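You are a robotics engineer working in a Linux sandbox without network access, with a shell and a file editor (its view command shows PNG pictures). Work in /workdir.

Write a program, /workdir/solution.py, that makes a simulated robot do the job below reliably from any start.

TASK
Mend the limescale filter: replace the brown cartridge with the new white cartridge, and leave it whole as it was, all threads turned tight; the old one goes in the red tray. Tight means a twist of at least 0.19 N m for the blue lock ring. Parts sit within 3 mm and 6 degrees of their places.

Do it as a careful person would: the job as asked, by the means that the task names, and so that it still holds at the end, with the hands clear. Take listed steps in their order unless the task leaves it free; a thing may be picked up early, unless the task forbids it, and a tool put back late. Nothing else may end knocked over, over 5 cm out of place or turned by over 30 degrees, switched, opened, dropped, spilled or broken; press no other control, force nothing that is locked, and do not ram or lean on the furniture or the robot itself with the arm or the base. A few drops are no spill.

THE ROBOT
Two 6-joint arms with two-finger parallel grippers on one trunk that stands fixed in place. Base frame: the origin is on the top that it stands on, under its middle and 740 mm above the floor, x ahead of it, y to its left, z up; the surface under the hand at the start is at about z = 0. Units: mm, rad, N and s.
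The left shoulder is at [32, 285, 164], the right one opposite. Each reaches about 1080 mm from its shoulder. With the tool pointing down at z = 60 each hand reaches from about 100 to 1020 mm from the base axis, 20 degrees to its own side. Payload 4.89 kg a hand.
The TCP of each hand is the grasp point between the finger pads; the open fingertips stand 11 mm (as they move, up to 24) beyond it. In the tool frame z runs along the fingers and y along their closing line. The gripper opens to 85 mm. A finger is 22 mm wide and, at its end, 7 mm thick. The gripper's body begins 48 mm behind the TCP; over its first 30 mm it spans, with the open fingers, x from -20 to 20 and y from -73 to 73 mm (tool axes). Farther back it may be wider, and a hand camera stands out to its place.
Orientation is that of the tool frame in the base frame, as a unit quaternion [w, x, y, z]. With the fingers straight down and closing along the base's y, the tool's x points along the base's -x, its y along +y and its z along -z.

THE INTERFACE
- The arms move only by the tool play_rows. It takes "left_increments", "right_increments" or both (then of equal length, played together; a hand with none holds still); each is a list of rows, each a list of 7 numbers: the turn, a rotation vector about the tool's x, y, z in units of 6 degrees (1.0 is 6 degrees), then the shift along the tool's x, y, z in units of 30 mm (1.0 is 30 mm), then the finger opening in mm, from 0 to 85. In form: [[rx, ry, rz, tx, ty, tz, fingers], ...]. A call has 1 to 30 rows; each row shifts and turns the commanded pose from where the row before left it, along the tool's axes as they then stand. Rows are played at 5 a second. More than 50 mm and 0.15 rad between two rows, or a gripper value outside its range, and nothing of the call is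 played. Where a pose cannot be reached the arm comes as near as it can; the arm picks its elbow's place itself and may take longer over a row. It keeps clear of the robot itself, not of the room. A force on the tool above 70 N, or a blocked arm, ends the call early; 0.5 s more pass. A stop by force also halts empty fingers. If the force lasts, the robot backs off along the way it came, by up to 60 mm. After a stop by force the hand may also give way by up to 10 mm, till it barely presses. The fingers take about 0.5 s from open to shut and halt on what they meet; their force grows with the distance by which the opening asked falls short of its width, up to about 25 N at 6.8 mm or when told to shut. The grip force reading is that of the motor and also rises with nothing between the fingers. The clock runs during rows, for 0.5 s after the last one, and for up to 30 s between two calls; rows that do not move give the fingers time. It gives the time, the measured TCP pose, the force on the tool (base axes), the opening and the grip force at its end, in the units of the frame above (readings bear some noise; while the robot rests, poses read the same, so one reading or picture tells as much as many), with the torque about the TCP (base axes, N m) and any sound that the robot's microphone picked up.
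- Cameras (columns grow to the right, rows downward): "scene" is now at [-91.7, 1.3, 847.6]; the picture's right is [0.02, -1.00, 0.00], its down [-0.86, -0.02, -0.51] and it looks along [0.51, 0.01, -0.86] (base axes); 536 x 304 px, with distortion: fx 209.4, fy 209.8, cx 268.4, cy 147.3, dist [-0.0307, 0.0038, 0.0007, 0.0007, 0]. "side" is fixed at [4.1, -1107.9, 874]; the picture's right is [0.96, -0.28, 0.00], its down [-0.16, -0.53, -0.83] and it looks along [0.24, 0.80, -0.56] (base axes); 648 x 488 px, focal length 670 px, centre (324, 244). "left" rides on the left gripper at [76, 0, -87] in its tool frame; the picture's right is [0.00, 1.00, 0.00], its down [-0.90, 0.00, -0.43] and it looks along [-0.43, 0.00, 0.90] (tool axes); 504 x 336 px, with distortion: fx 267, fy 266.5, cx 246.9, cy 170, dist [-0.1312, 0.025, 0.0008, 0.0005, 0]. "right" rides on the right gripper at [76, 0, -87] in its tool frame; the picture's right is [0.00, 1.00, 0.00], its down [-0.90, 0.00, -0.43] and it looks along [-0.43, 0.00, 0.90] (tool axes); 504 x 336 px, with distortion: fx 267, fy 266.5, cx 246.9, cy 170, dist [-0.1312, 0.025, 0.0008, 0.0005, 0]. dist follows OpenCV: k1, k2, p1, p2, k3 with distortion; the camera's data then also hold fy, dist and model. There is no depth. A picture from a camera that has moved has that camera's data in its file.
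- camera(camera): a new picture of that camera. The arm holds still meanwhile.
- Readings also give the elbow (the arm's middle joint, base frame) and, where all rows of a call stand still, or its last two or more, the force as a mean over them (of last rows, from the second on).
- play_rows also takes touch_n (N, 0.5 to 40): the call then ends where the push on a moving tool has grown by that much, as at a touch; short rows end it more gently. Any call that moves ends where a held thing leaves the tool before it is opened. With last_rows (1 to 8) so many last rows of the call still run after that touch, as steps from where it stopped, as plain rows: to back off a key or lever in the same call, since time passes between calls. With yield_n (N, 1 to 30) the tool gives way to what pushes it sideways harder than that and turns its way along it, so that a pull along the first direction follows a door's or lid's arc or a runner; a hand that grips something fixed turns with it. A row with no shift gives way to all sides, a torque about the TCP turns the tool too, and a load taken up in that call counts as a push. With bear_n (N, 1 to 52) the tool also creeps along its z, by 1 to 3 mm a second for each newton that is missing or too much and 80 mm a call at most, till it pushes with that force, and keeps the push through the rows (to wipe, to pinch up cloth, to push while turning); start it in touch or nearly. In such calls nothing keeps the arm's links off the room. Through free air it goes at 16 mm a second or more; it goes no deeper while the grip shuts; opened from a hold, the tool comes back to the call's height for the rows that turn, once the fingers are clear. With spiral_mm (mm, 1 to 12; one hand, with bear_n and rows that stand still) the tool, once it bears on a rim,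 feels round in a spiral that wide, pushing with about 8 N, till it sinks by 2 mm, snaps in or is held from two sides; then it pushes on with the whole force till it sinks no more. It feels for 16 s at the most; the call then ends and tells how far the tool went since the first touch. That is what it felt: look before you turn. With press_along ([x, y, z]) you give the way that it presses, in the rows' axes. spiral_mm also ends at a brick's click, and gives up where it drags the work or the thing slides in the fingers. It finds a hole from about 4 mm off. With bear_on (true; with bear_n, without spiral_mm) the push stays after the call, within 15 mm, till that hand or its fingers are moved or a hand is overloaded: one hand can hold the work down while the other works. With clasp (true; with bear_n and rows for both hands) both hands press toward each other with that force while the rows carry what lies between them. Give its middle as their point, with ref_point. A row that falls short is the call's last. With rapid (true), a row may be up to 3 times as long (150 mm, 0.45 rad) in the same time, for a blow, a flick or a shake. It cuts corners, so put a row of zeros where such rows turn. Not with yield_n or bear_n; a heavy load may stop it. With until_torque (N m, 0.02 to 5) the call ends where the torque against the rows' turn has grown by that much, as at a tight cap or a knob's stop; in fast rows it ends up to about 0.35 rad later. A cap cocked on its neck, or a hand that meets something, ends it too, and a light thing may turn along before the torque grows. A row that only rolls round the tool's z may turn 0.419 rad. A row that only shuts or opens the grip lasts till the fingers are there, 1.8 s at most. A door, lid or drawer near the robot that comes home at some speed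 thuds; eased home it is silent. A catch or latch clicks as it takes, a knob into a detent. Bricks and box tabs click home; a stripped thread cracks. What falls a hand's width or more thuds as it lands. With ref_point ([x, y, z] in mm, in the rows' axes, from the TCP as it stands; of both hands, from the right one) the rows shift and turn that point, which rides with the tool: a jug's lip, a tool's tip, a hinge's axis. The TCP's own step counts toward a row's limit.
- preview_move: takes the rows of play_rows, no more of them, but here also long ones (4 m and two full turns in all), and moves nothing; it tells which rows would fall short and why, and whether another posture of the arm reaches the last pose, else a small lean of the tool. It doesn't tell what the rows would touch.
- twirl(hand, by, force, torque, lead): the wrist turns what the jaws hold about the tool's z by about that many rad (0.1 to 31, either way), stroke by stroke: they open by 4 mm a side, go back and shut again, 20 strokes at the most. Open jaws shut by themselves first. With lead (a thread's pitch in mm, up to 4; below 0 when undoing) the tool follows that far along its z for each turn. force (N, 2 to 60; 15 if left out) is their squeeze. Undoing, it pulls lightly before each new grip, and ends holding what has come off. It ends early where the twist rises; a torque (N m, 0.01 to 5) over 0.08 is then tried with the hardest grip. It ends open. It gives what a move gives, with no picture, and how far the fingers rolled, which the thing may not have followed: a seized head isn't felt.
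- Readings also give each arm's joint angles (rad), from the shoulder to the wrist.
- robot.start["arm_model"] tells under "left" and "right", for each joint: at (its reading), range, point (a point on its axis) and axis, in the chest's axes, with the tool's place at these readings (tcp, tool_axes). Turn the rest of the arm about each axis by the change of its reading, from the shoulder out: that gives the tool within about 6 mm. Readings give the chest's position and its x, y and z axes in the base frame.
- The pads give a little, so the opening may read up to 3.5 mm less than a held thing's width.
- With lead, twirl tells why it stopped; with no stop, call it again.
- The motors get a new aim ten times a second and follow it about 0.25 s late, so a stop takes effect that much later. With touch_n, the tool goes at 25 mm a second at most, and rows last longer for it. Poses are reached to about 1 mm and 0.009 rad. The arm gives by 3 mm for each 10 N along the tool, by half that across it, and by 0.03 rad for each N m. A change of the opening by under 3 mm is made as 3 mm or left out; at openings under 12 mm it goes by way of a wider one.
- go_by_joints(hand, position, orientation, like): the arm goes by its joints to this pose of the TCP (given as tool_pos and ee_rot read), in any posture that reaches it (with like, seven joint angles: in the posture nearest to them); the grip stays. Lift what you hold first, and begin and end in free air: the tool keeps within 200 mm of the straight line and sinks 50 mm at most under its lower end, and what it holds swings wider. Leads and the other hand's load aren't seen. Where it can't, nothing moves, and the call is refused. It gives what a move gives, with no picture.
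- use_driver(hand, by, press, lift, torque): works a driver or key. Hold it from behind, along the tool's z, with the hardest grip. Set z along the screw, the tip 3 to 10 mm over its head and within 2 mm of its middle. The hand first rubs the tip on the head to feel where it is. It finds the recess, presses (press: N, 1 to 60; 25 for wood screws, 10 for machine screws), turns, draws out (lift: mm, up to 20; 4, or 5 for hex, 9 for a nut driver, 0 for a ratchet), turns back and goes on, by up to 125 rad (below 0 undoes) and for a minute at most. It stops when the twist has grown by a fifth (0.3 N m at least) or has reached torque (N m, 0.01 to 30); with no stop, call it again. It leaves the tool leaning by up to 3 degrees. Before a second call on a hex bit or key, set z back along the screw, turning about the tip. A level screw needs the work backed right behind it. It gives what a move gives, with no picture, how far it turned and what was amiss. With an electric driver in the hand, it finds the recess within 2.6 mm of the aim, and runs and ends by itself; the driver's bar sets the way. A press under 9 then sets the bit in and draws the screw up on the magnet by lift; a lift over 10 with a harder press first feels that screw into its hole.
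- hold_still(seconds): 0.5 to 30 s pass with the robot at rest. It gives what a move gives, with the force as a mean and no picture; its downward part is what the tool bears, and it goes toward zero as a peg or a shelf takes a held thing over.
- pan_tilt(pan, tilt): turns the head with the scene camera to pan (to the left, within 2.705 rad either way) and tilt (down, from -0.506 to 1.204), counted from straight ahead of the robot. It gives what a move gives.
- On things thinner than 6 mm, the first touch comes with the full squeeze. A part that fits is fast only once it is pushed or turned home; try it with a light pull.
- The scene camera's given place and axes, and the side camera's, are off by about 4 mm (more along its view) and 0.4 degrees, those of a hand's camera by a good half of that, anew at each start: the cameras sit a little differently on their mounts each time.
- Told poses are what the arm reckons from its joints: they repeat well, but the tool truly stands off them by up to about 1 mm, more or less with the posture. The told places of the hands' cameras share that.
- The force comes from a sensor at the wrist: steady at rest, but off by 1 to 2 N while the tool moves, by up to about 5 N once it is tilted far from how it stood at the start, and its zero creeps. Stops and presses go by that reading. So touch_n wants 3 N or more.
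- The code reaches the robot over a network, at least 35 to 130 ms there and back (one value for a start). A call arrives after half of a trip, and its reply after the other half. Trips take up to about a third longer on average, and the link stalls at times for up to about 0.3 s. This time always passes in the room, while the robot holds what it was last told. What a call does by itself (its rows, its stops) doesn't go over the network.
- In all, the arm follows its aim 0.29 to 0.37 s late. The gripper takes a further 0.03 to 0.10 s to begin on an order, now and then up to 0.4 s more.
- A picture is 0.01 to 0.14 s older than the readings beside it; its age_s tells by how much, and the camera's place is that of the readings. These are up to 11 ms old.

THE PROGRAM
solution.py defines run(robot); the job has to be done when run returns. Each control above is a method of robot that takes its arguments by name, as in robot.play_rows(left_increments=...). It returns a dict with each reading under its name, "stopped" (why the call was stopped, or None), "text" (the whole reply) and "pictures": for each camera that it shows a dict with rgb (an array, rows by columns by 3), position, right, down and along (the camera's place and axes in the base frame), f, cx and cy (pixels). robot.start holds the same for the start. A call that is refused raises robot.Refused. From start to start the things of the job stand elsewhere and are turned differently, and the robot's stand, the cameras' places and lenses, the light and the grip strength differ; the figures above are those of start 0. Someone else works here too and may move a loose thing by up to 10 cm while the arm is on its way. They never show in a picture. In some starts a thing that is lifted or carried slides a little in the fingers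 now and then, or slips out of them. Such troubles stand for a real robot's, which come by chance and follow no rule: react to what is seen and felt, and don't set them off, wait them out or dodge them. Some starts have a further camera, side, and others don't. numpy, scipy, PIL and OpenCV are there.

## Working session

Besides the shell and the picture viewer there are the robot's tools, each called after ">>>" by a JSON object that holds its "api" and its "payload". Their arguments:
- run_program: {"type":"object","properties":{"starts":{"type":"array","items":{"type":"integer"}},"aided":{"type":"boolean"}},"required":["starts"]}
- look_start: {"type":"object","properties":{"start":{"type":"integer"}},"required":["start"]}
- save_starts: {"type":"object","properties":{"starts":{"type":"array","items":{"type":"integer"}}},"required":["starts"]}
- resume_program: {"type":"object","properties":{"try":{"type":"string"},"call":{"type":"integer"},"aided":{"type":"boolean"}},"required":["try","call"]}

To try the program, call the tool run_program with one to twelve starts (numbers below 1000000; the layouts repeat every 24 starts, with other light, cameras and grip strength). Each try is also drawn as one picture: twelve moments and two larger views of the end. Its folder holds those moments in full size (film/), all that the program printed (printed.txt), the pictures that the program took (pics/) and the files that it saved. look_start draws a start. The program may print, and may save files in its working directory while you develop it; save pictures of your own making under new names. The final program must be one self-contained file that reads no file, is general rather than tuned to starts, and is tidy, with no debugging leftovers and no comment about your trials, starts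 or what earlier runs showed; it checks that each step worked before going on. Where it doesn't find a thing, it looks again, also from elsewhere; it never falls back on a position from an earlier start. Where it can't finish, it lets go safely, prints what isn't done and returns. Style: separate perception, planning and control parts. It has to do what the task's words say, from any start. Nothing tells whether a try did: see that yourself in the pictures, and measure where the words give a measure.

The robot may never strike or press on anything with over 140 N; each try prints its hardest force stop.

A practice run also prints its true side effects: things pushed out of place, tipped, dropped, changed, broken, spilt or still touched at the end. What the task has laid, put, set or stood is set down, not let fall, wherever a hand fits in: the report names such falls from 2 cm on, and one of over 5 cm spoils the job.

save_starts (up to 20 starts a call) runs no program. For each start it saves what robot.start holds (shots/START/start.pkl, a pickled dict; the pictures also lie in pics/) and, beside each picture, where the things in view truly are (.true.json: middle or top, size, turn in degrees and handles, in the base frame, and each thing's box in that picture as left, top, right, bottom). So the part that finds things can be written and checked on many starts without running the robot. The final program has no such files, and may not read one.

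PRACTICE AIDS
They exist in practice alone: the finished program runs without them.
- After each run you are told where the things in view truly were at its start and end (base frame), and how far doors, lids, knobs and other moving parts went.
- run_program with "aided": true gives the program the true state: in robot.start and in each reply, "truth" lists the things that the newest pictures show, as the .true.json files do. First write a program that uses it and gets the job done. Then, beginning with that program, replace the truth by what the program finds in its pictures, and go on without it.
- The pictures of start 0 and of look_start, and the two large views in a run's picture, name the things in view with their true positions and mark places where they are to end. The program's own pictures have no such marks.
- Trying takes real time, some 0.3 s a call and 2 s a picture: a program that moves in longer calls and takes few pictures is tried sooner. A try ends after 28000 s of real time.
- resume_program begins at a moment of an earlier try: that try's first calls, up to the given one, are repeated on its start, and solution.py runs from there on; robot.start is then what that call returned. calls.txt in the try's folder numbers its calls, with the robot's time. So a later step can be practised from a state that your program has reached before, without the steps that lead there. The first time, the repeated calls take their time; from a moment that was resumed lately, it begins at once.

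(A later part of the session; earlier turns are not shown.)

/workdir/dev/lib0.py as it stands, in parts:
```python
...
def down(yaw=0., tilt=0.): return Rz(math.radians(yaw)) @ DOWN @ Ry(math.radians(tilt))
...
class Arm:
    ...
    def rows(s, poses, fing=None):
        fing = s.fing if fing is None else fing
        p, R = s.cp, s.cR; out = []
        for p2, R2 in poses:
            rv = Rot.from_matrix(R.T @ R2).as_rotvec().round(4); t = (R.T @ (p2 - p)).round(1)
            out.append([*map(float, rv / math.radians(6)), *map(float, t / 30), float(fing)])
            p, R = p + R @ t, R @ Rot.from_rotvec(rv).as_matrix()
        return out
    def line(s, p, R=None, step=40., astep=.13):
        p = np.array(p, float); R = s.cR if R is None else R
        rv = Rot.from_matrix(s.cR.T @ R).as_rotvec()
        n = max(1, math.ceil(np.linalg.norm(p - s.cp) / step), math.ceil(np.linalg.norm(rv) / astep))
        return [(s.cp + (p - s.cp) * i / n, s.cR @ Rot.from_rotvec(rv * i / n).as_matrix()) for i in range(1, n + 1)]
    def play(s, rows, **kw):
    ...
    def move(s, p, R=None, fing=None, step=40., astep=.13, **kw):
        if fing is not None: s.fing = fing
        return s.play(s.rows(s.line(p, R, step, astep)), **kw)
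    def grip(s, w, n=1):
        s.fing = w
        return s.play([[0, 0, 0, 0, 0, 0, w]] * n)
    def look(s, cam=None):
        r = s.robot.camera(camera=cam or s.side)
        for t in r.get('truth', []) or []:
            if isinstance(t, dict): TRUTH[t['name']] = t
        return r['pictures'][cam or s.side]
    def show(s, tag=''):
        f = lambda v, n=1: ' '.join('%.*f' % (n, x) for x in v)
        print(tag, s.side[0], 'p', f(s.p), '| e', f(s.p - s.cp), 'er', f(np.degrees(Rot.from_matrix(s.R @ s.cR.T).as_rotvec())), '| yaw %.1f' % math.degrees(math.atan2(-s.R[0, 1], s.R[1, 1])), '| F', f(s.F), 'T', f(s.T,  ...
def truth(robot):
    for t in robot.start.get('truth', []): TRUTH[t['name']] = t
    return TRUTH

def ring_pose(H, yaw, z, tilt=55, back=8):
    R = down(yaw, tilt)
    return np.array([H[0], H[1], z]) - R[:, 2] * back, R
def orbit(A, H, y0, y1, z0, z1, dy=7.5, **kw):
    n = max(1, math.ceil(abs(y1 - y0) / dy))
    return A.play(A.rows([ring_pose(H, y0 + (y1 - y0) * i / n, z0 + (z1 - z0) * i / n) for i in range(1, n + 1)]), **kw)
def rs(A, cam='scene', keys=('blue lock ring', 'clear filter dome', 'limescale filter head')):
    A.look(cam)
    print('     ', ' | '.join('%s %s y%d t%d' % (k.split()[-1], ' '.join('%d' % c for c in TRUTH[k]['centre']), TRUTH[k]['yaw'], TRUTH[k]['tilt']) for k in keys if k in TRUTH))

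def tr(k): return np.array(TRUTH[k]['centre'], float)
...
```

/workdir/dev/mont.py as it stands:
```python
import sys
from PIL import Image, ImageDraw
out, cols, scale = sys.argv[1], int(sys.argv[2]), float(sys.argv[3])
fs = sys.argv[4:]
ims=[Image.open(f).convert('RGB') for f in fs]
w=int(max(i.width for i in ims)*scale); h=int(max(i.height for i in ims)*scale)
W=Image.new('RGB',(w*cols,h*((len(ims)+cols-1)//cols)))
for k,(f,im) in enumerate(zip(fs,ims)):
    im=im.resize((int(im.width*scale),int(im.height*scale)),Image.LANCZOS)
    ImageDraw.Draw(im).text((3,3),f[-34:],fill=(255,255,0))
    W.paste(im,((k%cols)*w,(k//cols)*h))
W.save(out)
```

>>> {"api": "resume_program", "payload": {"try": "009_start0", "call": 130, "aided": true}}

```text
start 0: the program ran to its end; ended at 279 s after 72 calls; force stops 0; side effects: none; picture: runs/010_start0/film.png
truly, at the start (base frame, mm): limescale filter head middle [227.0, -33.0, 29.0], turned -127.0 degrees; white cartridge middle [229.0, 181.0, 46.0], turned -122.0 degrees; clear filter dome middle [227.0, -33.0, 85.0], turned -127.0 degrees; blue lock ring middle [227.0, -33.0, 52.0], turned -127.0 degrees; brown cartridge middle [227.0, -33.0, 80.0], turned -127.0 degrees; scale scrap top [277.0, -233.0, 4.0], turned -75.0 degrees; limescale filter leaflet middle [550.0, -278.0, 133.0], turned -75.0 degrees; red tray middle [277.0, -233.0, 15.0], turned -75.0 degrees; blue pyjama top middle [549.0, 418.0, 23.0], its own corners (two of the hem, then the upper outer ends) [[460.0, 398.0, 2.0], [530.0, 339.0, 15.0], [604.0, 330.0, 11.0], [514.0, 519.0, 1.0]], the middle of its top edge [656.0, 384.0, 14.0], 24% lying open; cartridge stand middle [276.0, 214.0, 10.0], turned -93.0 degrees
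truly, at the end (base frame, mm): limescale filter head middle [228.0, -28.0, 29.0], turned -128.0 degrees; white cartridge middle [228.0, -28.0, 80.0], turned -127.0 degrees; clear filter dome middle [228.0, -28.0, 85.0], turned -134.0 degrees; blue lock ring middle [228.0, -28.0, 57.0], turned 14.0 degrees; brown cartridge middle [277.0, -233.0, 42.0], turned -128.0 degrees; scale scrap top [277.0, -233.0, 4.0], turned -75.0 degrees; red tray middle [277.0, -233.0, 15.0], turned -75.0 degrees; cartridge stand middle [276.0, 214.0, 10.0], turned -93.0 degrees; yellow soap middle [25.0, 145.0, 11.0], turned -81.0 degrees; blue pyjama top middle [549.0, 418.0, 23.0], its own corners (two of the hem, then the upper outer ends) [[460.0, 398.0, 2.0], [530.0, 339.0, 15.0], [604.0, 330.0, 11.0], [514.0, 519.0, 1.0]], the middle of its top edge [656.0, 384.0, 14.0], 24% lying open; limescale filter leaflet middle [550.0, -278.0, 133.0], turned -75.0 degrees
0.0 0.0 | yaw 0.2 | F 0.1 -0.1 1.8 T -0.02 -0.02 0.03 | o 27.5 24.7 t 226.1
      head 229 -28 29 y-128 t0 | cartridge 277 -233 42 y-128 t0 | cartridge 229 -28 80 y-122 t0
ins 0 2 r p 229.8 -26.9 114.7 | e 0.0 0.0 0.0 er 0.0 0.0 0.0 | yaw 0.2 | F 0.8 -0.7 1.1 T -0.14 -0.03 0.02 | o 27.5 24.9 t 230.0
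      head 229 -28 29 y-128 t0 | cartridge 277 -233 42 y-128 t0 | cartridge 228 -27 94 y-122 t0
ins 0 -3 r p 229.1 -29.2 112.9 | e 0.0 0.0 0.0 er 0.0 0.0 0.0 | yaw 0.2 | F 3.0 1.0 -1.1 T 0.21 -0.10 0.00 | o 27.5 23.9 t 234.2
      head 229 -28 29 y-128 t0 | cartridge 277 -233 42 y-128 t0 | cartridge 228 -29 92 y-122 t1
ins 4 0 r p 231.6 -28.8 101.2 | e 0.0 0.0 0.0 er 0.0 0.0 0.0 | yaw 0.2 | F -0.4 0.3 1.4 T 0.00 0.00 0.02 | o 27.5 25.0 t 239.6
      head 229 -28 29 y-128 t0 | cartridge 277 -233 42 y-128 t0 | cartridge 230 -29 80 y-122 t1
ins 0 0 r p 229.8 -28.5 101.2 | e 0.0 0.0 0.0 er 0.0 0.0 0.0 | yaw 0.2 | F 0.3 0.0 0.8 T -0.05 -0.02 0.01 | o 27.5 24.5 t 244.9
      head 229 -28 29 y-128 t0 | cartridge 277 -233 42 y-128 t0 | cartridge 228 -28 80 y-122 t0
      ring 359 -49 10 y-20 t0 | dome 359 -48 43 y-127 t0 | head 229 -28 29 y-128 t0 | cartridge 277 -233 42 y-128 t0 | cartridge 228 -28 80 y-122 t0
dome r p 358.3 -48.4 63.2 | e -0.7 -0.4 0.2 er 0.1 0.0 0.0 | yaw 0.2 | F 0.1 0.1 0.5 T -0.01 0.05 0.01 | o 37.5 25.3 t 252.2
      ring 230 -28 146 y-20 t0 | dome 230 -28 180 y-128 t0 | head 229 -28 29 y-128 t0 | cartridge 277 -233 42 y-128 t0 | cartridge 228 -28 80 y-122 t0
dome 1 0 r p 229.5 -27.8 105.1 | e 0.0 0.0 0.0 er 0.0 0.0 0.0 | yaw 0.2 | F -0.5 -0.2 1.3 T -0.03 -0.01 0.02 | o 37.5 24.9 t 261.8
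      ring 229 -28 57 y-21 t0 | dome 230 -28 85 y-128 t0 | head 229 -28 29 y-128 t0
dome 2 0 r p 231.2 -27.9 180.2 | e 0.0 0.0 0.0 er 0.0 0.0 0.0 | yaw 0.2 | F 0.8 -0.6 -0.2 T 0.05 0.11 0.03 | o 37.5 25.0 t 265.6
      ring 228 -27 127 y-22 t5 | dome 232 -28 160 y-128 t5 | head 228 -28 29 y-128 t0
dome 0 -3 r p 229.3 -31.2 182.1 | e 0.0 0.0 0.0 er 0.0 0.0 0.0 | yaw 0.2 | F -0.1 0.0 0.9 T -0.01 -0.02 0.03 | o 37.5 24.8 t 269.2
      ring 227 -30 129 y-22 t5 | dome 230 -31 162 y-129 t5 | head 228 -28 29 y-128 t0
dome 0 0 r p 229.1 -28.0 104.5 | e 0.0 0.0 0.0 er 0.0 0.0 0.0 | yaw 0.2 | F 0.4 0.2 2.1 T -0.03 0.00 0.02 | o 36.8 24.7 t 276.6
      ring 228 -28 57 y14 t0 | dome 229 -28 85 y-134 t1 | head 228 -28 29 y-128 t0
      ring 228 -28 57 y14 t0 | dome 228 -28 85 y-134 t0 | head 228 -28 29 y-128 t0 | cartridge 277 -233 42 y-128 t0 | cartridge 228 -28 80 y-127 t0
```

```bash
cd /workdir/runs/; cd $(ls -d * | tail -1); pwd; cut -c1-200 printed.txt | head -20; tail -1 calls.txt; ls pics/*.png | tail -22 | xargs
```

```text
/workdir/runs/010_start0
      ring 359 -49 10 y-20 t0 | dome 359 -48 43 y-127 t0 | head 229 -28 29 y-128 t0 | cartridge 229 -29 140 y-128 t0 | cartridge 229 181 46 y-122 t0
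tray r p 276.8 -232.9 62.5 | e 0.0 0.0 0.0 er 0.0 0.0 0.0 | yaw 0.2 | F 0.4 0.0 1.2 T -0.02 -0.04 0.01 | o 27.2 24.9 t 196.4
      ring 359 -49 10 y-20 t0 | dome 359 -48 43 y-127 t0 | head 229 -28 29 y-128 t0 | cartridge 277 -233 42 y-128 t0 | cartridge 229 181 46 y-122 t0
white r p 230.6 181.4 66.9 | e 1.6 0.4 0.9 er 0.2 0.1 0.0 | yaw 0.2 | F -0.5 -1.0 1.2 T 0.07 -0.10 0.01 | o 27.5 24.7 t 207.9
      ring 359 -49 10 y-20 t0 | dome 359 -48 43 y-127 t0 | head 229 -28 29 y-128 t0 | cartridge 277 -233 42 y-128 t0 | cartridge 229 180 150 y-122 t0
ins 0 0 r p 229.9 -28.2 101.0 | e 0.0 0.0 0.0 er 0.0 0.0 0.0 | yaw 0.2 | F -0.2 -0.4 2.0 T 0.04 -0.05 0.04 | o 27.5 25.1 t 216.2
      head 229 -28 29 y-128 t0 | cartridge 277 -233 42 y-128 t0 | cartridge 228 -28 80 y-122 t0
ins 1 0 r p 229.8 -28.2 101.4 | e 0.0 0.0 0.0 er 0.0 0.0 0.0 | yaw 0.2 | F 0.7 0.2 1.2 T -0.05 0.07 0.05 | o 27.5 25.1 t 220.6
      head 229 -28 29 y-128 t0 | cartridge 277 -233 42 y-128 t0 | cartridge 228 -28 80 y-122 t0
ins 2 0 r p 230.7 -27.5 101.2 | e 0.0 0.0 0.0 er 0.0 0.0 0.0 | yaw 0.2 | F 0.1 -0.1 1.8 T -0.02 -0.02 0.03 | o 27.5 24.7 t 226.1
      head 229 -28 29 y-128 t0 | cartridge 277 -233 42 y-128 t0 | cartridge 229 -28 80 y-122 t0
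ins 0 2 r p 229.8 -26.9 114.7 | e 0.0 0.0 0.0 er 0.0 0.0 0.0 | yaw 0.2 | F 0.8 -0.7 1.1 T -0.14 -0.03 0.02 | o 27.5 24.9 t 230.0
      head 229 -28 29 y-128 t0 | cartridge 277 -233 42 y-128 t0 | cartridge 228 -27 94 y-122 t0
ins 0 -3 r p 229.1 -29.2 112.9 | e 0.0 0.0 0.0 er 0.0 0.0 0.0 | yaw 0.2 | F 3.0 1.0 -1.1 T 0.21 -0.10 0.00 | o 27.5 23.9 t 234.2
      head 229 -28 29 y-128 t0 | cartridge 277 -233 42 y-128 t0 | cartridge 228 -29 92 y-122 t1
ins 4 0 r p 231.6 -28.8 101.2 | e 0.0 0.0 0.0 er 0.0 0.0 0.0 | yaw 0.2 | F -0.4 0.3 1.4 T 0.00 0.00 0.02 | o 27.5 25.0 t 239.6
      head 229 -28 29 y-128 t0 | cartridge 277 -233 42 y-128 t0 | cartridge 230 -29 80 y-122 t1
ins 0 0 r p 229.8 -28.5 101.2 | e 0.0 0.0 0.0 er 0.0 0.0 0.0 | yaw 0.2 | F 0.3 0.0 0.8 T -0.05 -0.02 0.01 | o 27.5 24.5 t 244.9
      head 229 -28 29 y-128 t0 | cartridge 277 -233 42 y-128 t0 | cartridge 228 -28 80 y-122 t0
      ring 359 -49 10 y-20 t0 | dome 359 -48 43 y-127 t0 | head 229 -28 29 y-128 t0 | cartridge 277 -233 42 y-128 t0 | cartridge 228 -28 80 y-122 t0
202 279.3 s camera
pics/160_scene.png pics/166_right.png pics/170_right.png pics/175_right.png pics/177_right.png pics/182_right.png pics/185_right.png pics/189_right.png pics/194_right.png pics/198_right.png pics/202_right.png pics/207_right.png pics/210_right.png pics/217_right.png pics/220_right.png pics/224_right.png pics/229_right.png pics/233_right.png pics/236_right.png
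```

```bash
cd /workdir/dev && cat > e9.py <<'EOF'
def axt(R, H):
    r = (R.p - np.array([H[0], H[1], R.p[2]])) / 1000
    return (R.T + np.cross(r, R.F))[2]
def run(robot):
    T = truth(robot)
    R, L = Arm(robot, 'right'), Arm(robot, 'left')
    R.fing = 85
    rs(R); H = tr('limescale filter head'); H[:2] = 228.4, -28
    p, Q = ring_pose(H, 120, 59)
    R.move(p - Q[:, 2] * 70 + [0, 0, 50], Q)
    R.move(p - Q[:, 2] * 50, Q)
    R.move(p, Q, step=10)
    z = 59
    for k in range(14):
        R.grip(45)
        R.play(R.rows([ring_pose(H, 120, z - 3)]))
        if k < 8:
            r = orbit(R, H, 120, 0, z - 3, z - 3 - .6, until_torque=.15); R.show('  end'); z -= .65
        else:
            y = 120
            while y > 0:
                r = orbit(R, H, y, y - 10, z - 3, z - 3, dy=5); y -= 10; print('   ', y, '%.2f' % axt(R, H), R.F, R.opening)
                if axt(R, H) > .3: rs(R)
                if axt(R, H) > .8: return
        rs(R)
        y = math.degrees(math.atan2(-R.cR[0, 1], R.cR[1, 1]))
        R.grip(72)
        orbit(R, H, y, 120, z, z)
        if k == 10: break
EOF
cat lib0.py e9.py > ../solution.py
```

```text
(no output)
```

>>> {"api": "resume_program", "payload": {"try": "010_start0", "call": 201, "aided": true}}

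```text
start 0: the program crashed; ended at 339 s after 56 calls; force stops 0; side effects: scale ring is still touched; picture: runs/011_start0/film.png
truly, at the start (base frame, mm): limescale filter head middle [227.0, -33.0, 29.0], turned -127.0 degrees; white cartridge middle [229.0, 181.0, 46.0], turned -122.0 degrees; clear filter dome middle [227.0, -33.0, 85.0], turned -127.0 degrees; blue lock ring middle [227.0, -33.0, 52.0], turned -127.0 degrees; brown cartridge middle [227.0, -33.0, 80.0], turned -127.0 degrees; scale scrap top [277.0, -233.0, 4.0], turned -75.0 degrees; limescale filter leaflet middle [550.0, -278.0, 133.0], turned -75.0 degrees; red tray middle [277.0, -233.0, 15.0], turned -75.0 degrees; blue pyjama top middle [549.0, 418.0, 23.0], its own corners (two of the hem, then the upper outer ends) [[460.0, 398.0, 2.0], [530.0, 339.0, 15.0], [604.0, 330.0, 11.0], [514.0, 519.0, 1.0]], the middle of its top edge [656.0, 384.0, 14.0], 24% lying open; cartridge stand middle [276.0, 214.0, 10.0], turned -93.0 degrees
truly, at the end (base frame, mm): limescale filter head middle [228.0, -27.0, 29.0], turned -127.0 degrees; white cartridge middle [228.0, -28.0, 80.0], turned -127.0 degrees; clear filter dome middle [228.0, -28.0, 85.0], turned -133.0 degrees; blue lock ring middle [228.0, -27.0, 57.0], turned -26.0 degrees; brown cartridge middle [277.0, -233.0, 42.0], turned -128.0 degrees; scale scrap top [277.0, -233.0, 4.0], turned -75.0 degrees; red tray middle [277.0, -233.0, 15.0], turned -75.0 degrees; cartridge stand middle [276.0, 214.0, 10.0], turned -93.0 degrees; yellow soap middle [25.0, 145.0, 11.0], turned -81.0 degrees; limescale filter leaflet middle [550.0, -278.0, 133.0], turned -75.0 degrees; blue pyjama top middle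 [549.0, 418.0, 23.0], its own corners (two of the hem, then the upper outer ends) [[460.0, 398.0, 2.0], [530.0, 339.0, 15.0], [604.0, 330.0, 11.0], [514.0, 519.0, 1.0]], the middle of its top edge [656.0, 384.0, 14.0], 24% lying open
t 314.6
      ring 228 -27 57 y-5 t0 | dome 229 -28 85 y-133 t0 | head 228 -27 29 y-128 t0
   >> ['right hand out of reach, approached as far as the arm can: row 2 (row 2: the arm would meet the other arm; short by 1.0 mm and 0.122 rad)']
  end r p 225.7 -21.5 57.2 | e 0.0 0.0 0.0 er 0.0 0.0 0.0 | yaw 115.0 | F -1.3 0.6 9.0 T -0.17 0.05 0.05 | o 57.5 25.2 t 320.6
      ring 228 -27 57 y-10 t0 | dome 228 -28 85 y-133 t0 | head 228 -27 29 y-128 t0
   >> ['right hand out of reach, approached as far as the arm can: row 2 (row 2: the arm would meet the other arm; short by 1.0 mm and 0.14 rad)']
  end r p 225.9 -22.1 57.2 | e 0.0 0.0 0.0 er 0.0 0.0 0.0 | yaw 114.8 | F -0.8 -0.2 13.2 T -0.20 -0.16 0.05 | o 56.8 25.2 t 326.6
      ring 228 -27 57 y-16 t0 | dome 228 -28 85 y-133 t0 | head 228 -27 29 y-127 t0
   >> ['right hand out of reach, approached as far as the arm can: row 2 (row 2: the arm would meet the other arm; short by 1.0 mm and 0.122 rad)']
  end r p 225.3 -22.2 56.0 | e 0.0 0.0 0.0 er 0.0 0.0 0.0 | yaw 115.1 | F -0.7 -0.4 11.7 T -0.29 -0.20 0.05 | o 56.0 24.7 t 332.6
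      ring 228 -28 57 y-21 t0 | dome 228 -28 85 y-133 t0 | head 228 -28 29 y-127 t0
   >> ['right hand out of reach, approached as far as the arm can: row 2 (row 2: the arm would meet the other arm; short by 0.0 mm and 0.087 rad)']
    110 0.07 [-1.1 -0.1  8.4] 56.8
Traceback (most recent call last):
  File "solution.py", line 103, in run
    r = orbit(R, H, y, y - 10, z - 3, z - 3, dy=5); y -= 10; print('   ', y, '%.2f' % axt(R, H), R.F, R.opening)
  File "solution.py", line 75, in orbit
    return A.play(A.rows([ring_pose(H, y0 + (y1 - y0) * i / n, z0 + (z1 - z0) * i / n) for i in range(1, n + 1)]), **kw)
           ~~~~~~^^^^^^^^^^^^^^^^^^^^^^^^^^^^^^^^^^^^^^^^^^^^^^^^^^^^^^^^^^^^^^^^^^^^^^^^^^^^^^^^^^^^^^^^^^^^^^^^^^^^^^^
  File "solution.py", line 44, in play
    r = s.take(s.robot.play_rows(**{s.side + '_increments': rows[i:i + 30]}, **kw))
               ~~~~~~~~~~~~~~~~~^^^^^^^^^^^^^^^^^^^^^^^^^^^^^^^^^^^^^^^^^^^^^^^^^^
Refused: row 1 steps farther than a row can; nothing moved
```

```bash
cd /workdir/runs/; cd $(ls -d * | tail -1); pwd; cut -c1-200 printed.txt | head -32; tail -1 calls.txt
```

```text
/workdir/runs/011_start0
      ring 228 -28 57 y14 t0 | dome 228 -28 85 y-134 t0 | head 228 -28 29 y-128 t0
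   >> ['right hand out of reach, approached as far as the arm can: row 15 (row 15: the arm would meet the other arm; short by 4.0 mm and 0.105 rad)']
   >> ['right hand out of reach, approached as far as the arm can: row 1 (row 1: the arm would meet the other arm; short by 18.0 mm and 0.122 rad)']
   >> ['right hand out of reach, approached as far as the arm can: row 2 (row 2: the arm would meet the other arm; short by 1.0 mm and 0.122 rad)']
  end r p 225.1 -22.7 63.9 | e 0.0 0.0 0.0 er 0.0 0.0 0.0 | yaw 115.8 | F -1.5 -3.5 16.1 T -0.03 0.10 0.01 | o 56.5 25.2 t 290.6
      ring 228 -28 57 y9 t0 | dome 228 -28 85 y-134 t0 | head 228 -28 29 y-128 t0
   >> ['right hand out of reach, approached as far as the arm can: row 1 (row 1: the arm would meet the other arm; short by 0.0 mm and 0.052 rad)']
  end r p 225.6 -22.3 59.4 | e 0.0 0.0 0.0 er 0.0 0.0 0.0 | yaw 115.5 | F -1.2 -2.2 9.9 T -0.38 0.22 0.13 | o 56.8 24.7 t 296.7
      ring 228 -28 57 y7 t0 | dome 228 -28 85 y-133 t0 | head 228 -28 29 y-128 t0
   >> ['right hand out of reach, approached as far as the arm can: row 2 (row 2: the arm would meet the other arm; short by 1.0 mm and 0.14 rad)']
  end r p 225.3 -21.9 59.5 | e 0.0 0.0 0.0 er 0.0 0.0 0.0 | yaw 114.6 | F -1.3 -3.6 10.3 T -0.16 0.03 0.06 | o 57.2 24.1 t 302.7
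      ring 228 -28 57 y2 t0 | dome 228 -28 85 y-133 t0 | head 228 -28 29 y-128 t0
   >> ['right hand out of reach, approached as far as the arm can: row 2 (row 2: the arm would meet the other arm; short by 1.0 mm and 0.122 rad)']
  end r p 225.6 -22.1 58.5 | e 0.0 0.0 0.0 er 0.0 0.0 0.0 | yaw 115.5 | F -5.5 -3.4 9.4 T -0.16 -0.04 0.09 | o 57.5 24.6 t 308.6
      ring 228 -27 57 y-1 t0 | dome 228 -28 85 y-133 t0 | head 228 -27 29 y-128 t0
   >> ['right hand out of reach, approached as far as the arm can: row 2 (row 2: the arm would meet the other arm; short by 1.0 mm and 0.122 rad)']
  end r p 226.0 -21.8 58.0 | e 0.0 0.0 0.0 er 0.0 0.0 0.0 | yaw 115.3 | F -2.9 -4.0 9.5 T -0.16 0.02 0.14 | o 57.5 24.3 t 314.6
      ring 228 -27 57 y-5 t0 | dome 229 -28 85 y-133 t0 | head 228 -27 29 y-128 t0
   >> ['right hand out of reach, approached as far as the arm can: row 2 (row 2: the arm would meet the other arm; short by 1.0 mm and 0.122 rad)']
  end r p 225.7 -21.5 57.2 | e 0.0 0.0 0.0 er 0.0 0.0 0.0 | yaw 115.0 | F -1.3 0.6 9.0 T -0.17 0.05 0.05 | o 57.5 25.2 t 320.6
      ring 228 -27 57 y-10 t0 | dome 228 -28 85 y-133 t0 | head 228 -27 29 y-128 t0
   >> ['right hand out of reach, approached as far as the arm can: row 2 (row 2: the arm would meet the other arm; short by 1.0 mm and 0.14 rad)']
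  end r p 225.9 -22.1 57.2 | e 0.0 0.0 0.0 er 0.0 0.0 0.0 | yaw 114.8 | F -0.8 -0.2 13.2 T -0.20 -0.16 0.05 | o 56.8 25.2 t 326.6
      ring 228 -27 57 y-16 t0 | dome 228 -28 85 y-133 t0 | head 228 -27 29 y-127 t0
   >> ['right hand out of reach, approached as far as the arm can: row 2 (row 2: the arm would meet the other arm; short by 1.0 mm and 0.122 rad)']
  end r p 225.3 -22.2 56.0 | e 0.0 0.0 0.0 er 0.0 0.0 0.0 | yaw 115.1 | F -0.7 -0.4 11.7 T -0.29 -0.20 0.05 | o 56.0 24.7 t 332.6
      ring 228 -28 57 y-21 t0 | dome 228 -28 85 y-133 t0 | head 228 -28 29 y-127 t0
   >> ['right hand out of reach, approached as far as the arm can: row 2 (row 2: the arm would meet the other arm; short by 0.0 mm and 0.087 rad)']
    110 0.07 [-1.1 -0.1  8.4] 56.8
Traceback (most recent call last):
256 338.7 s play_rows
```

```bash
cd /workdir/dev && sed -i 's/    R.fing = 85$/    R.fing = 85; L.move([300, 780, 400], down(60))/' e9.py && cat lib0.py e9.py > ../solution.py
```

```text
(no output)
```

>>> {"api": "resume_program", "payload": {"try": "010_start0", "call": 201, "aided": true}}

```text
start 0: the program ran to its end; ended at 416 s after 77 calls; force stops 0; side effects: scale ring is still touched; picture: runs/012_start0/film.png
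truly, at the start (base frame, mm): limescale filter head middle [227.0, -33.0, 29.0], turned -127.0 degrees; white cartridge middle [229.0, 181.0, 46.0], turned -122.0 degrees; clear filter dome middle [227.0, -33.0, 85.0], turned -127.0 degrees; blue lock ring middle [227.0, -33.0, 52.0], turned -127.0 degrees; brown cartridge middle [227.0, -33.0, 80.0], turned -127.0 degrees; scale scrap top [277.0, -233.0, 4.0], turned -75.0 degrees; limescale filter leaflet middle [550.0, -278.0, 133.0], turned -75.0 degrees; red tray middle [277.0, -233.0, 15.0], turned -75.0 degrees; blue pyjama top middle [549.0, 418.0, 23.0], its own corners (two of the hem, then the upper outer ends) [[460.0, 398.0, 2.0], [530.0, 339.0, 15.0], [604.0, 330.0, 11.0], [514.0, 519.0, 1.0]], the middle of its top edge [656.0, 384.0, 14.0], 24% lying open; cartridge stand middle [276.0, 214.0, 10.0], turned -93.0 degrees
truly, at the end (base frame, mm): limescale filter head middle [228.0, -25.0, 29.0], turned -142.0 degrees; white cartridge middle [228.0, -25.0, 80.0], turned -142.0 degrees; clear filter dome middle [229.0, -26.0, 85.0], turned -148.0 degrees; blue lock ring middle [228.0, -25.0, 52.0], turned -1.0 degrees; brown cartridge middle [277.0, -233.0, 42.0], turned -128.0 degrees; scale scrap top [277.0, -233.0, 4.0], turned -75.0 degrees; red tray middle [277.0, -233.0, 15.0], turned -75.0 degrees; cartridge stand middle [276.0, 214.0, 10.0], turned -93.0 degrees; yellow soap middle [25.0, 145.0, 11.0], turned -81.0 degrees; limescale filter leaflet middle [550.0, -278.0, 133.0], turned -75.0 degrees
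r p 234.5 -27.3 63.5 | e -0.4 0.7 3.5 er 0.2 0.3 0.1 | yaw 0.1 | F -5.0 0.4 13.3 T 0.08 0.07 -0.08 | o 56.0 24.5 t 296.5
      ring 228 -27 57 y-105 t0 | dome 228 -28 85 y-134 t0 | head 228 -27 29 y-128 t0
  end r p 234.6 -27.1 62.9 | e -0.3 0.9 3.5 er 0.0 0.3 -0.0 | yaw -0.0 | F -4.1 0.5 14.0 T 0.07 0.06 -0.04 | o 56.0 24.5 t 308.7
      ring 228 -27 56 y136 t0 | dome 228 -28 85 y-134 t0 | head 228 -27 29 y-128 t0
  end r p 234.3 -26.8 62.3 | e -0.6 1.2 3.6 er -0.1 0.3 0.1 | yaw 0.1 | F -5.3 0.2 17.2 T 0.04 0.10 -0.05 | o 56.0 25.1 t 321.7
      ring 228 -27 55 y16 t0 | dome 229 -27 85 y-134 t0 | head 228 -27 29 y-128 t0
  end r p 234.9 -26.7 61.4 | e -0.1 1.3 3.4 er -0.1 0.3 0.1 | yaw 0.1 | F -3.9 -0.3 12.9 T 0.08 0.08 -0.09 | o 56.0 24.7 t 334.4
      ring 228 -27 55 y-104 t0 | dome 229 -27 85 y-134 t0 | head 228 -27 29 y-128 t0
  end r p 234.7 -26.6 61.0 | e -0.2 1.4 3.6 er 0.0 0.4 0.1 | yaw 0.1 | F -3.7 2.9 17.3 T 0.02 0.03 0.00 | o 56.0 24.4 t 346.4
      ring 228 -27 54 y136 t0 | dome 229 -27 85 y-134 t0 | head 228 -27 29 y-128 t0
  end r p 234.5 -26.8 60.1 | e -0.4 1.2 3.4 er 0.3 0.3 -0.0 | yaw -0.0 | F -3.8 2.4 13.2 T 0.21 0.09 -0.04 | o 56.0 25.1 t 358.6
      ring 228 -27 54 y15 t0 | dome 229 -27 85 y-134 t0 | head 228 -27 29 y-128 t0
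  end r p 234.2 -26.5 59.2 | e -0.7 1.5 3.1 er 0.4 0.4 0.2 | yaw 0.2 | F -3.7 3.9 12.4 T 0.01 0.02 -0.04 | o 56.0 24.4 t 370.6
      ring 228 -26 53 y-104 t0 | dome 229 -27 85 y-134 t0 | head 228 -26 29 y-128 t0
  end r p 234.2 -26.3 59.1 | e -0.8 1.7 3.7 er 0.1 0.4 0.2 | yaw 0.2 | F -7.4 4.1 17.3 T 0.06 0.17 -0.06 | o 56.0 25.0 t 382.9
      ring 228 -26 52 y135 t0 | dome 229 -27 85 y-133 t0 | head 228 -26 29 y-128 t0
    110 0.08 [-1.6 -4.2 15.1] 56.0
    100 0.14 [-1.2 -4.7 13.7] 56.0
    90 0.12 [-2.2 -2.9 13.3] 56.0
    80 0.11 [-2.4 -2.2 13.7] 56.0
    70 0.19 [-5.8 -1.6 12.3] 56.0
    60 0.17 [-5.7 -0.9 13.7] 56.0
    50 0.08 [-5.6 -1.2 14.8] 56.0
    40 0.05 [-5.9 -0.8 14.1] 56.0
    30 -0.02 [-5.6  3.6 15.7] 56.0
    20 0.11 [-6.   3.6 11.6] 56.0
    10 0.20 [-4.6  4.1 11.6] 56.0
    0 0.34 [-6.4  3.9 13.2] 56.0
      ring 228 -26 52 y15 t0 | dome 229 -27 85 y-133 t0 | head 228 -26 29 y-128 t0
      ring 228 -26 52 y15 t0 | dome 229 -27 85 y-133 t0 | head 228 -26 29 y-128 t0
    110 0.70 [-1.6  0.   8.2] 56.0
      ring 228 -25 52 y8 t0 | dome 228 -26 85 y-139 t0 | head 228 -25 29 y-133 t0
    100 1.15 [-2.7 -0.4  9.4] 56.5
      ring 228 -25 52 y-1 t0 | dome 229 -26 85 y-148 t0 | head 228 -25 29 y-142 t0
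```

```bash
cd /workdir/runs/; cd $(ls -d * | tail -1); pwd; cut -c1-140 printed.txt | head -14; tail -1 calls.txt
```

```text
/workdir/runs/012_start0
      ring 228 -28 57 y14 t0 | dome 228 -28 85 y-134 t0 | head 228 -28 29 y-128 t0
  end r p 234.5 -27.3 63.5 | e -0.4 0.7 3.5 er 0.2 0.3 0.1 | yaw 0.1 | F -5.0 0.4 13.3 T 0.08 0.07 -0.08 | o 56.0 24.5 t 296.5
      ring 228 -27 57 y-105 t0 | dome 228 -28 85 y-134 t0 | head 228 -27 29 y-128 t0
  end r p 234.6 -27.1 62.9 | e -0.3 0.9 3.5 er 0.0 0.3 -0.0 | yaw -0.0 | F -4.1 0.5 14.0 T 0.07 0.06 -0.04 | o 56.0 24.5 t 308.7
      ring 228 -27 56 y136 t0 | dome 228 -28 85 y-134 t0 | head 228 -27 29 y-128 t0
  end r p 234.3 -26.8 62.3 | e -0.6 1.2 3.6 er -0.1 0.3 0.1 | yaw 0.1 | F -5.3 0.2 17.2 T 0.04 0.10 -0.05 | o 56.0 25.1 t 321.7
      ring 228 -27 55 y16 t0 | dome 229 -27 85 y-134 t0 | head 228 -27 29 y-128 t0
  end r p 234.9 -26.7 61.4 | e -0.1 1.3 3.4 er -0.1 0.3 0.1 | yaw 0.1 | F -3.9 -0.3 12.9 T 0.08 0.08 -0.09 | o 56.0 24.7 t 334.4
      ring 228 -27 55 y-104 t0 | dome 229 -27 85 y-134 t0 | head 228 -27 29 y-128 t0
  end r p 234.7 -26.6 61.0 | e -0.2 1.4 3.6 er 0.0 0.4 0.1 | yaw 0.1 | F -3.7 2.9 17.3 T 0.02 0.03 0.00 | o 56.0 24.4 t 346.4
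      ring 228 -27 54 y136 t0 | dome 229 -27 85 y-134 t0 | head 228 -27 29 y-128 t0
  end r p 234.5 -26.8 60.1 | e -0.4 1.2 3.4 er 0.3 0.3 -0.0 | yaw -0.0 | F -3.8 2.4 13.2 T 0.21 0.09 -0.04 | o 56.0 25.1 t 358.6
      ring 228 -27 54 y15 t0 | dome 229 -27 85 y-134 t0 | head 228 -27 29 y-128 t0
  end r p 234.2 -26.5 59.2 | e -0.7 1.5 3.1 er 0.4 0.4 0.2 | yaw 0.2 | F -3.7 3.9 12.4 T 0.01 0.02 -0.04 | o 56.0 24.4 t 370.6
278 416.1 s camera
```

```bash
cd /workdir
python3 -c "
import pickle, numpy as np
from scipy.spatial.transform import Rotation as Rot
np.set_printoptions(precision=2, suppress=True, linewidth=200)
for i in range(0,24,2):
    s=pickle.load(open(f'shots/{i}/start.pkl','rb'))
    o=[]
    for h in ('left','right'):
        q=s[h+'_ee_rot']; R=Rot.from_quat([*q[1:],q[0]]).as_matrix(); c=s['pictures'][h]
        o.append('%s %s f%.0f %s k%.2f'%(R.T@(c['position']-s[h+'_tool_pos']), R.T@c['along'], c['f'], c['rgb'].shape[:2], c['dist'][0]))
    c=s['pictures']['scene']
    print(i,o[0],'|',o[1],'| f%.0f'%c['f'],c['rgb'].shape[:2], s['arm_model']['left']['point'][0], s['left_ee_rot'])
"
python3 dev/mont.py pics/m.png 3 0.85 shots/14/pics/000_side.png shots/9/pics/000_side.png shots/20/pics/000_side.png shots/11/pics/000_side.png shots/2/pics/000_side.png shots/16/pics/000_side.png
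```

```text
0 [ 75.8  -0.1 -87.8] [-0.43 -0.    0.9 ] f267 (336, 504) k-0.13 | [ 76.     0.32 -86.4 ] [-0.43 -0.    0.9 ] f267 (336, 504) k-0.13 | f209 (304, 536) [60.0, 420.0, 0.0] [0.0, 0.0, 1.0, 0.0]
2 [ 76.02  -0.22 -88.05] [-0.43 -0.    0.9 ] f267 (336, 504) k-0.13 | [ 76.2   0.1 -86.2] [-0.43  0.    0.9 ] f267 (336, 504) k-0.13 | f243 (304, 536) [60.0, 420.0, 0.0] [0.001, 0.0, 1.0, 0.001]
4 [ 75.8   -0.15 -88.  ] [-0.43 -0.    0.9 ] f267 (336, 504) k-0.13 | [ 75.93   0.1  -86.35] [-0.43  0.    0.9 ] f267 (336, 504) k-0.13 | f210 (304, 536) [60.0, 420.0, 0.0] [0.0, -0.001, 1.0, 0.0]
6 [ 75.8  -0.2 -87.8] [-0.43 -0.    0.9 ] f267 (336, 504) k-0.13 | [ 75.8   0.4 -86.4] [-0.43 -0.    0.9 ] f267 (336, 504) k-0.13 | f200 (304, 536) [60.0, 420.0, 0.0] [0.0, 0.0, 1.0, 0.0]
8 [ 75.7   0.  -87.7] [-0.43 -0.    0.9 ] f267 (336, 504) k-0.13 | [ 75.97   0.1  -86.45] [-0.43 -0.    0.9 ] f267 (336, 504) k-0.13 | f221 (304, 536) [60.0, 420.0, 0.0] [0.0, 0.0, 1.0, 0.0]
10 [ 75.5   0.  -87.8] [-0.43 -0.    0.9 ] f267 (336, 504) k-0.13 | [ 76.17   0.28 -86.15] [-0.43  0.    0.9 ] f267 (336, 504) k-0.13 | f265 (304, 536) [60.0, 420.0, 0.0] [0.0, 0.0, 1.0, 0.0]
12 [ 76.12  -0.2  -88.05] [-0.43 -0.    0.9 ] f267 (336, 504) k-0.13 | [ 76.13   0.1  -86.85] [-0.43 -0.    0.9 ] f267 (336, 504) k-0.13 | f262 (304, 536) [60.0, 420.0, 0.0] [0.001, 0.0, 1.0, 0.0]
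14 [ 76.     0.02 -88.1 ] [-0.43  0.    0.9 ] f267 (336, 504) k-0.13 | [ 75.8    0.15 -86.4 ] [-0.43 -0.    0.9 ] f267 (336, 504) k-0.13 | f231 (304, 536) [60.0, 420.0, 0.0] [0.0, 0.0, 1.0, -0.001]
16 [ 75.92  -0.48 -87.95] [-0.43  0.    0.9 ] f267 (336, 504) k-0.13 | [ 75.7   0.3 -86.4] [-0.43  0.    0.9 ] f267 (336, 504) k-0.13 | f201 (304, 536) [60.0, 420.0, 0.0] [0.001, 0.0, 1.0, -0.001]
18 [ 75.7  -0.2 -87.8] [-0.43 -0.    0.9 ] f267 (336, 504) k-0.13 | [ 75.97   0.3  -86.25] [-0.43  0.    0.9 ] f267 (336, 504) k-0.13 | f228 (304, 536) [60.0, 420.0, 0.0] [0.0, 0.0, 1.0, 0.0]
20 [ 75.82   0.05 -88.05] [-0.43  0.    0.9 ] f267 (336, 504) k-0.13 | [ 76.    0.3 -86.3] [-0.43  0.    0.9 ] f267 (336, 504) k-0.13 | f237 (304, 536) [60.0, 420.0, 0.0] [0.001, 0.001, 1.0, 0.0]
22 [ 75.78  -0.1  -88.05] [-0.43 -0.    0.9 ] f267 (336, 504) k-0.13 | [ 76.1    0.45 -86.5 ] [-0.43 -0.    0.9 ] f267 (336, 504) k-0.13 | f230 (304, 536) [60.0, 420.0, 0.0] [-0.001, 0.0, 1.0, 0.0]
```

View /workdir/pics/m.png

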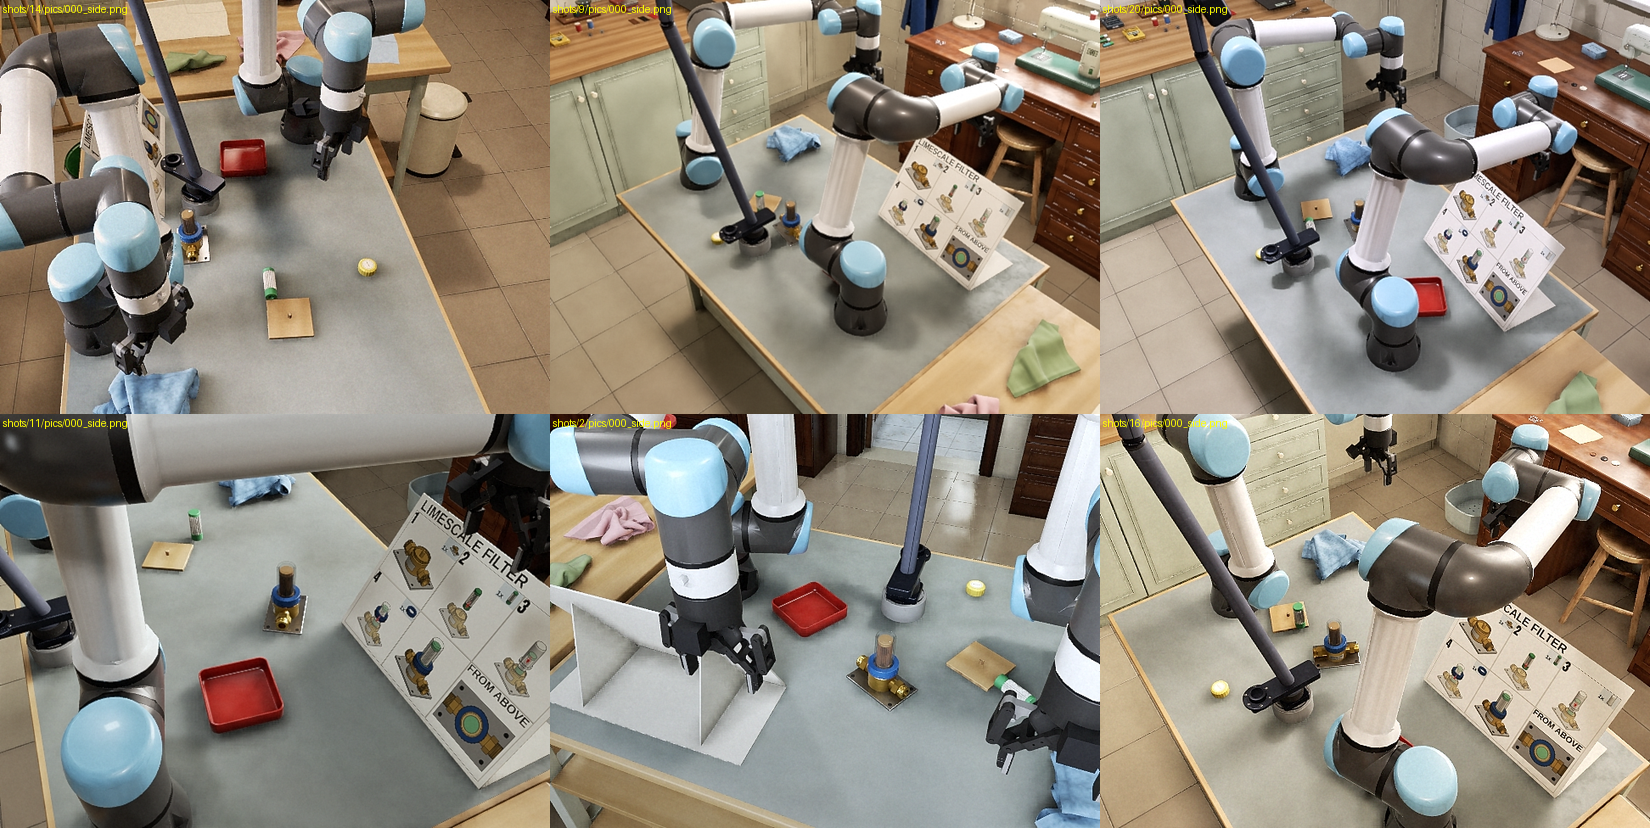

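```bash
cd /workdir/dev && cat > e10.py <<'EOF'
def run(robot):
    R, L = Arm(robot, 'right'), Arm(robot, 'left')
    L.move([400, 480, 380], down(0))
    R.move([R.p[0], R.p[1], 380], down(0))
    R.move([400, -120, 260], down(0))
    L.move([400, 260, 330], down(90, 50)); L.move([400, 230, 260], down(90, 90)); L.move([400, 230, 260], down(90, 115.5)); L.show()
    R.show(); L.look()
    R.grip(28); L.look()
    R.move([400, -120, 260], down(90)); L.look(); R.grip(58); L.look(); R.grip(85); L.look()
    L.move([330, 260, 300], down(90, 60)); R.move([400, -400, 400], down(0));  L.move([60, 230, 250], down(75, 60)); L.show(); L.look()
EOF
cat lib0.py e10.py > ../solution.py
```

```text
(no output)
```

>>> {"api": "run_program", "payload": {"starts": [0], "aided": true}}

```text
start 0: the program ran to its end; ended at 28 s after 19 calls; force stops 0; side effects: none; picture: runs/013_start0/film.png
truly, at the start (base frame, mm): limescale filter head middle [227.0, -33.0, 29.0], turned -127.0 degrees; white cartridge middle [229.0, 181.0, 46.0], turned -122.0 degrees; clear filter dome middle [227.0, -33.0, 85.0], turned -127.0 degrees; blue lock ring middle [227.0, -33.0, 52.0], turned -127.0 degrees; brown cartridge middle [227.0, -33.0, 80.0], turned -127.0 degrees; scale scrap top [277.0, -233.0, 4.0], turned -75.0 degrees; limescale filter leaflet middle [550.0, -278.0, 133.0], turned -75.0 degrees; red tray middle [277.0, -233.0, 15.0], turned -75.0 degrees; blue pyjama top middle [549.0, 418.0, 23.0], its own corners (two of the hem, then the upper outer ends) [[460.0, 398.0, 2.0], [530.0, 339.0, 15.0], [604.0, 330.0, 11.0], [514.0, 519.0, 1.0]], the middle of its top edge [656.0, 384.0, 14.0], 24% lying open; cartridge stand middle [276.0,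 214.0, 10.0], turned -93.0 degrees
truly, at the end (base frame, mm): limescale filter head middle [227.0, -33.0, 29.0], turned -127.0 degrees; white cartridge middle [229.0, 181.0, 46.0], turned -122.0 degrees; clear filter dome middle [227.0, -33.0, 85.0], turned -127.0 degrees; blue lock ring middle [227.0, -33.0, 52.0], turned -127.0 degrees; brown cartridge middle [227.0, -33.0, 80.0], turned -127.0 degrees; scale scrap top [277.0, -233.0, 4.0], turned -75.0 degrees; cartridge stand middle [276.0, 214.0, 10.0], turned -93.0 degrees; yellow soap middle [25.0, 145.0, 11.0], turned -81.0 degrees; limescale filter leaflet middle [550.0, -278.0, 133.0], turned -75.0 degrees; red tray middle [277.0, -233.0, 15.0], turned -75.0 degrees; blue pyjama top middle [549.0, 418.0, 23.0], its own corners (two of the hem, then the upper outer ends) [[460.0, 398.0, 2.0], [530.0, 339.0, 15.0], [604.0, 330.0, 11.0], [514.0, 519.0, 1.0]], the middle of its top edge [656.0, 384.0, 14.0], 24% lying open
 l p 399.9 229.9 260.1 | e -0.1 -0.1 0.1 er 0.3 0.3 0.2 | yaw 90.2 | F -0.5 0.3 -4.2 T -0.49 0.01 0.22 | o 85.2 0.0 t 13.2
 r p 399.8 -119.9 260.5 | e -0.2 0.1 0.5 er -0.1 -0.0 -0.1 | yaw -0.1 | F 0.2 0.5 1.2 T -0.06 0.03 0.03 | o 85.2 0.1 t 6.1
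   >> ["left hand out of reach, approached as far as the arm can: row 3 (row 3: the arm would meet the robot's body; short by 7.0 mm and 0.0 rad)"]
 l p 222.0 248.0 279.2 | e 0.0 0.0 0.0 er 0.0 0.0 0.0 | yaw 84.2 | F 1.4 1.4 -3.9 T -0.56 0.13 -0.10 | o 85.2 0.0 t 27.9
```

```bash
cd /workdir/runs/013_start0/pics; ls *left.png; cat > /workdir/dev/grid.py <<'EOF'
import json, sys, numpy as np, cv2
def load(f):
    c=json.load(open(f[:-4]+'.json')); c['rgb']=cv2.imread(f)[...,::-1].copy(); return c
def proj(c,P):
    R=np.array([c['right'],c['down'],c['along']]); X=(np.array(P,float).reshape(-1,3)-c['position'])@R.T
    K=np.array([[c['f'],0,c['cx']],[0,c.get('fy',c['f']),c['cy']],[0,0,1]])
    return cv2.projectPoints(X,np.zeros(3),np.zeros(3),K,np.array(c.get('dist',[0]*5),float))[0].reshape(-1,2)
import glob
fs=sorted(glob.glob('*left.png'))[1:]
outs=[]
for f in (fs[1],fs[3]):
    c=load(f)
    xs=np.arange(-150,150,.4); zs=np.arange(290,-40,-.4)
    X,Z=np.meshgrid(xs,zs)
    uv=proj(c,np.stack([400-X,np.full(X.shape,-120.),260+Z],-1)).reshape(*X.shape,2).astype(np.float32)
    im=cv2.remap(c['rgb'],uv[...,0],uv[...,1],cv2.INTER_CUBIC)
    im=(255*(im/255.)**.6).astype(np.uint8)
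    for x in range(-140,150,20): cv2.line(im,(int((x+150)/.4),0),(int((x+150)/.4),2000),(255,255,0) if x else (255,0,0),1); cv2.putText(im,str(x),(int((x+150)/.4),12),0,.4,(255,0,0))
    for z in range(-20,290,20): cv2.line(im,(0,int((290-z)/.4)),(2000,int((290-z)/.4)),(255,255,0) if z else (255,0,0),1); cv2.putText(im,str(z),(0,int((290-z)/.4)),0,.4,(255,0,0))
    outs.append(im)
cv2.imwrite('/workdir/pics/m.png',np.hstack(outs)[...,::-1])
EOF
python3 /workdir/dev/grid.py
```

```text
000_left.png
009_left.png
011_left.png
014_left.png
016_left.png
018_left.png
023_left.png
```

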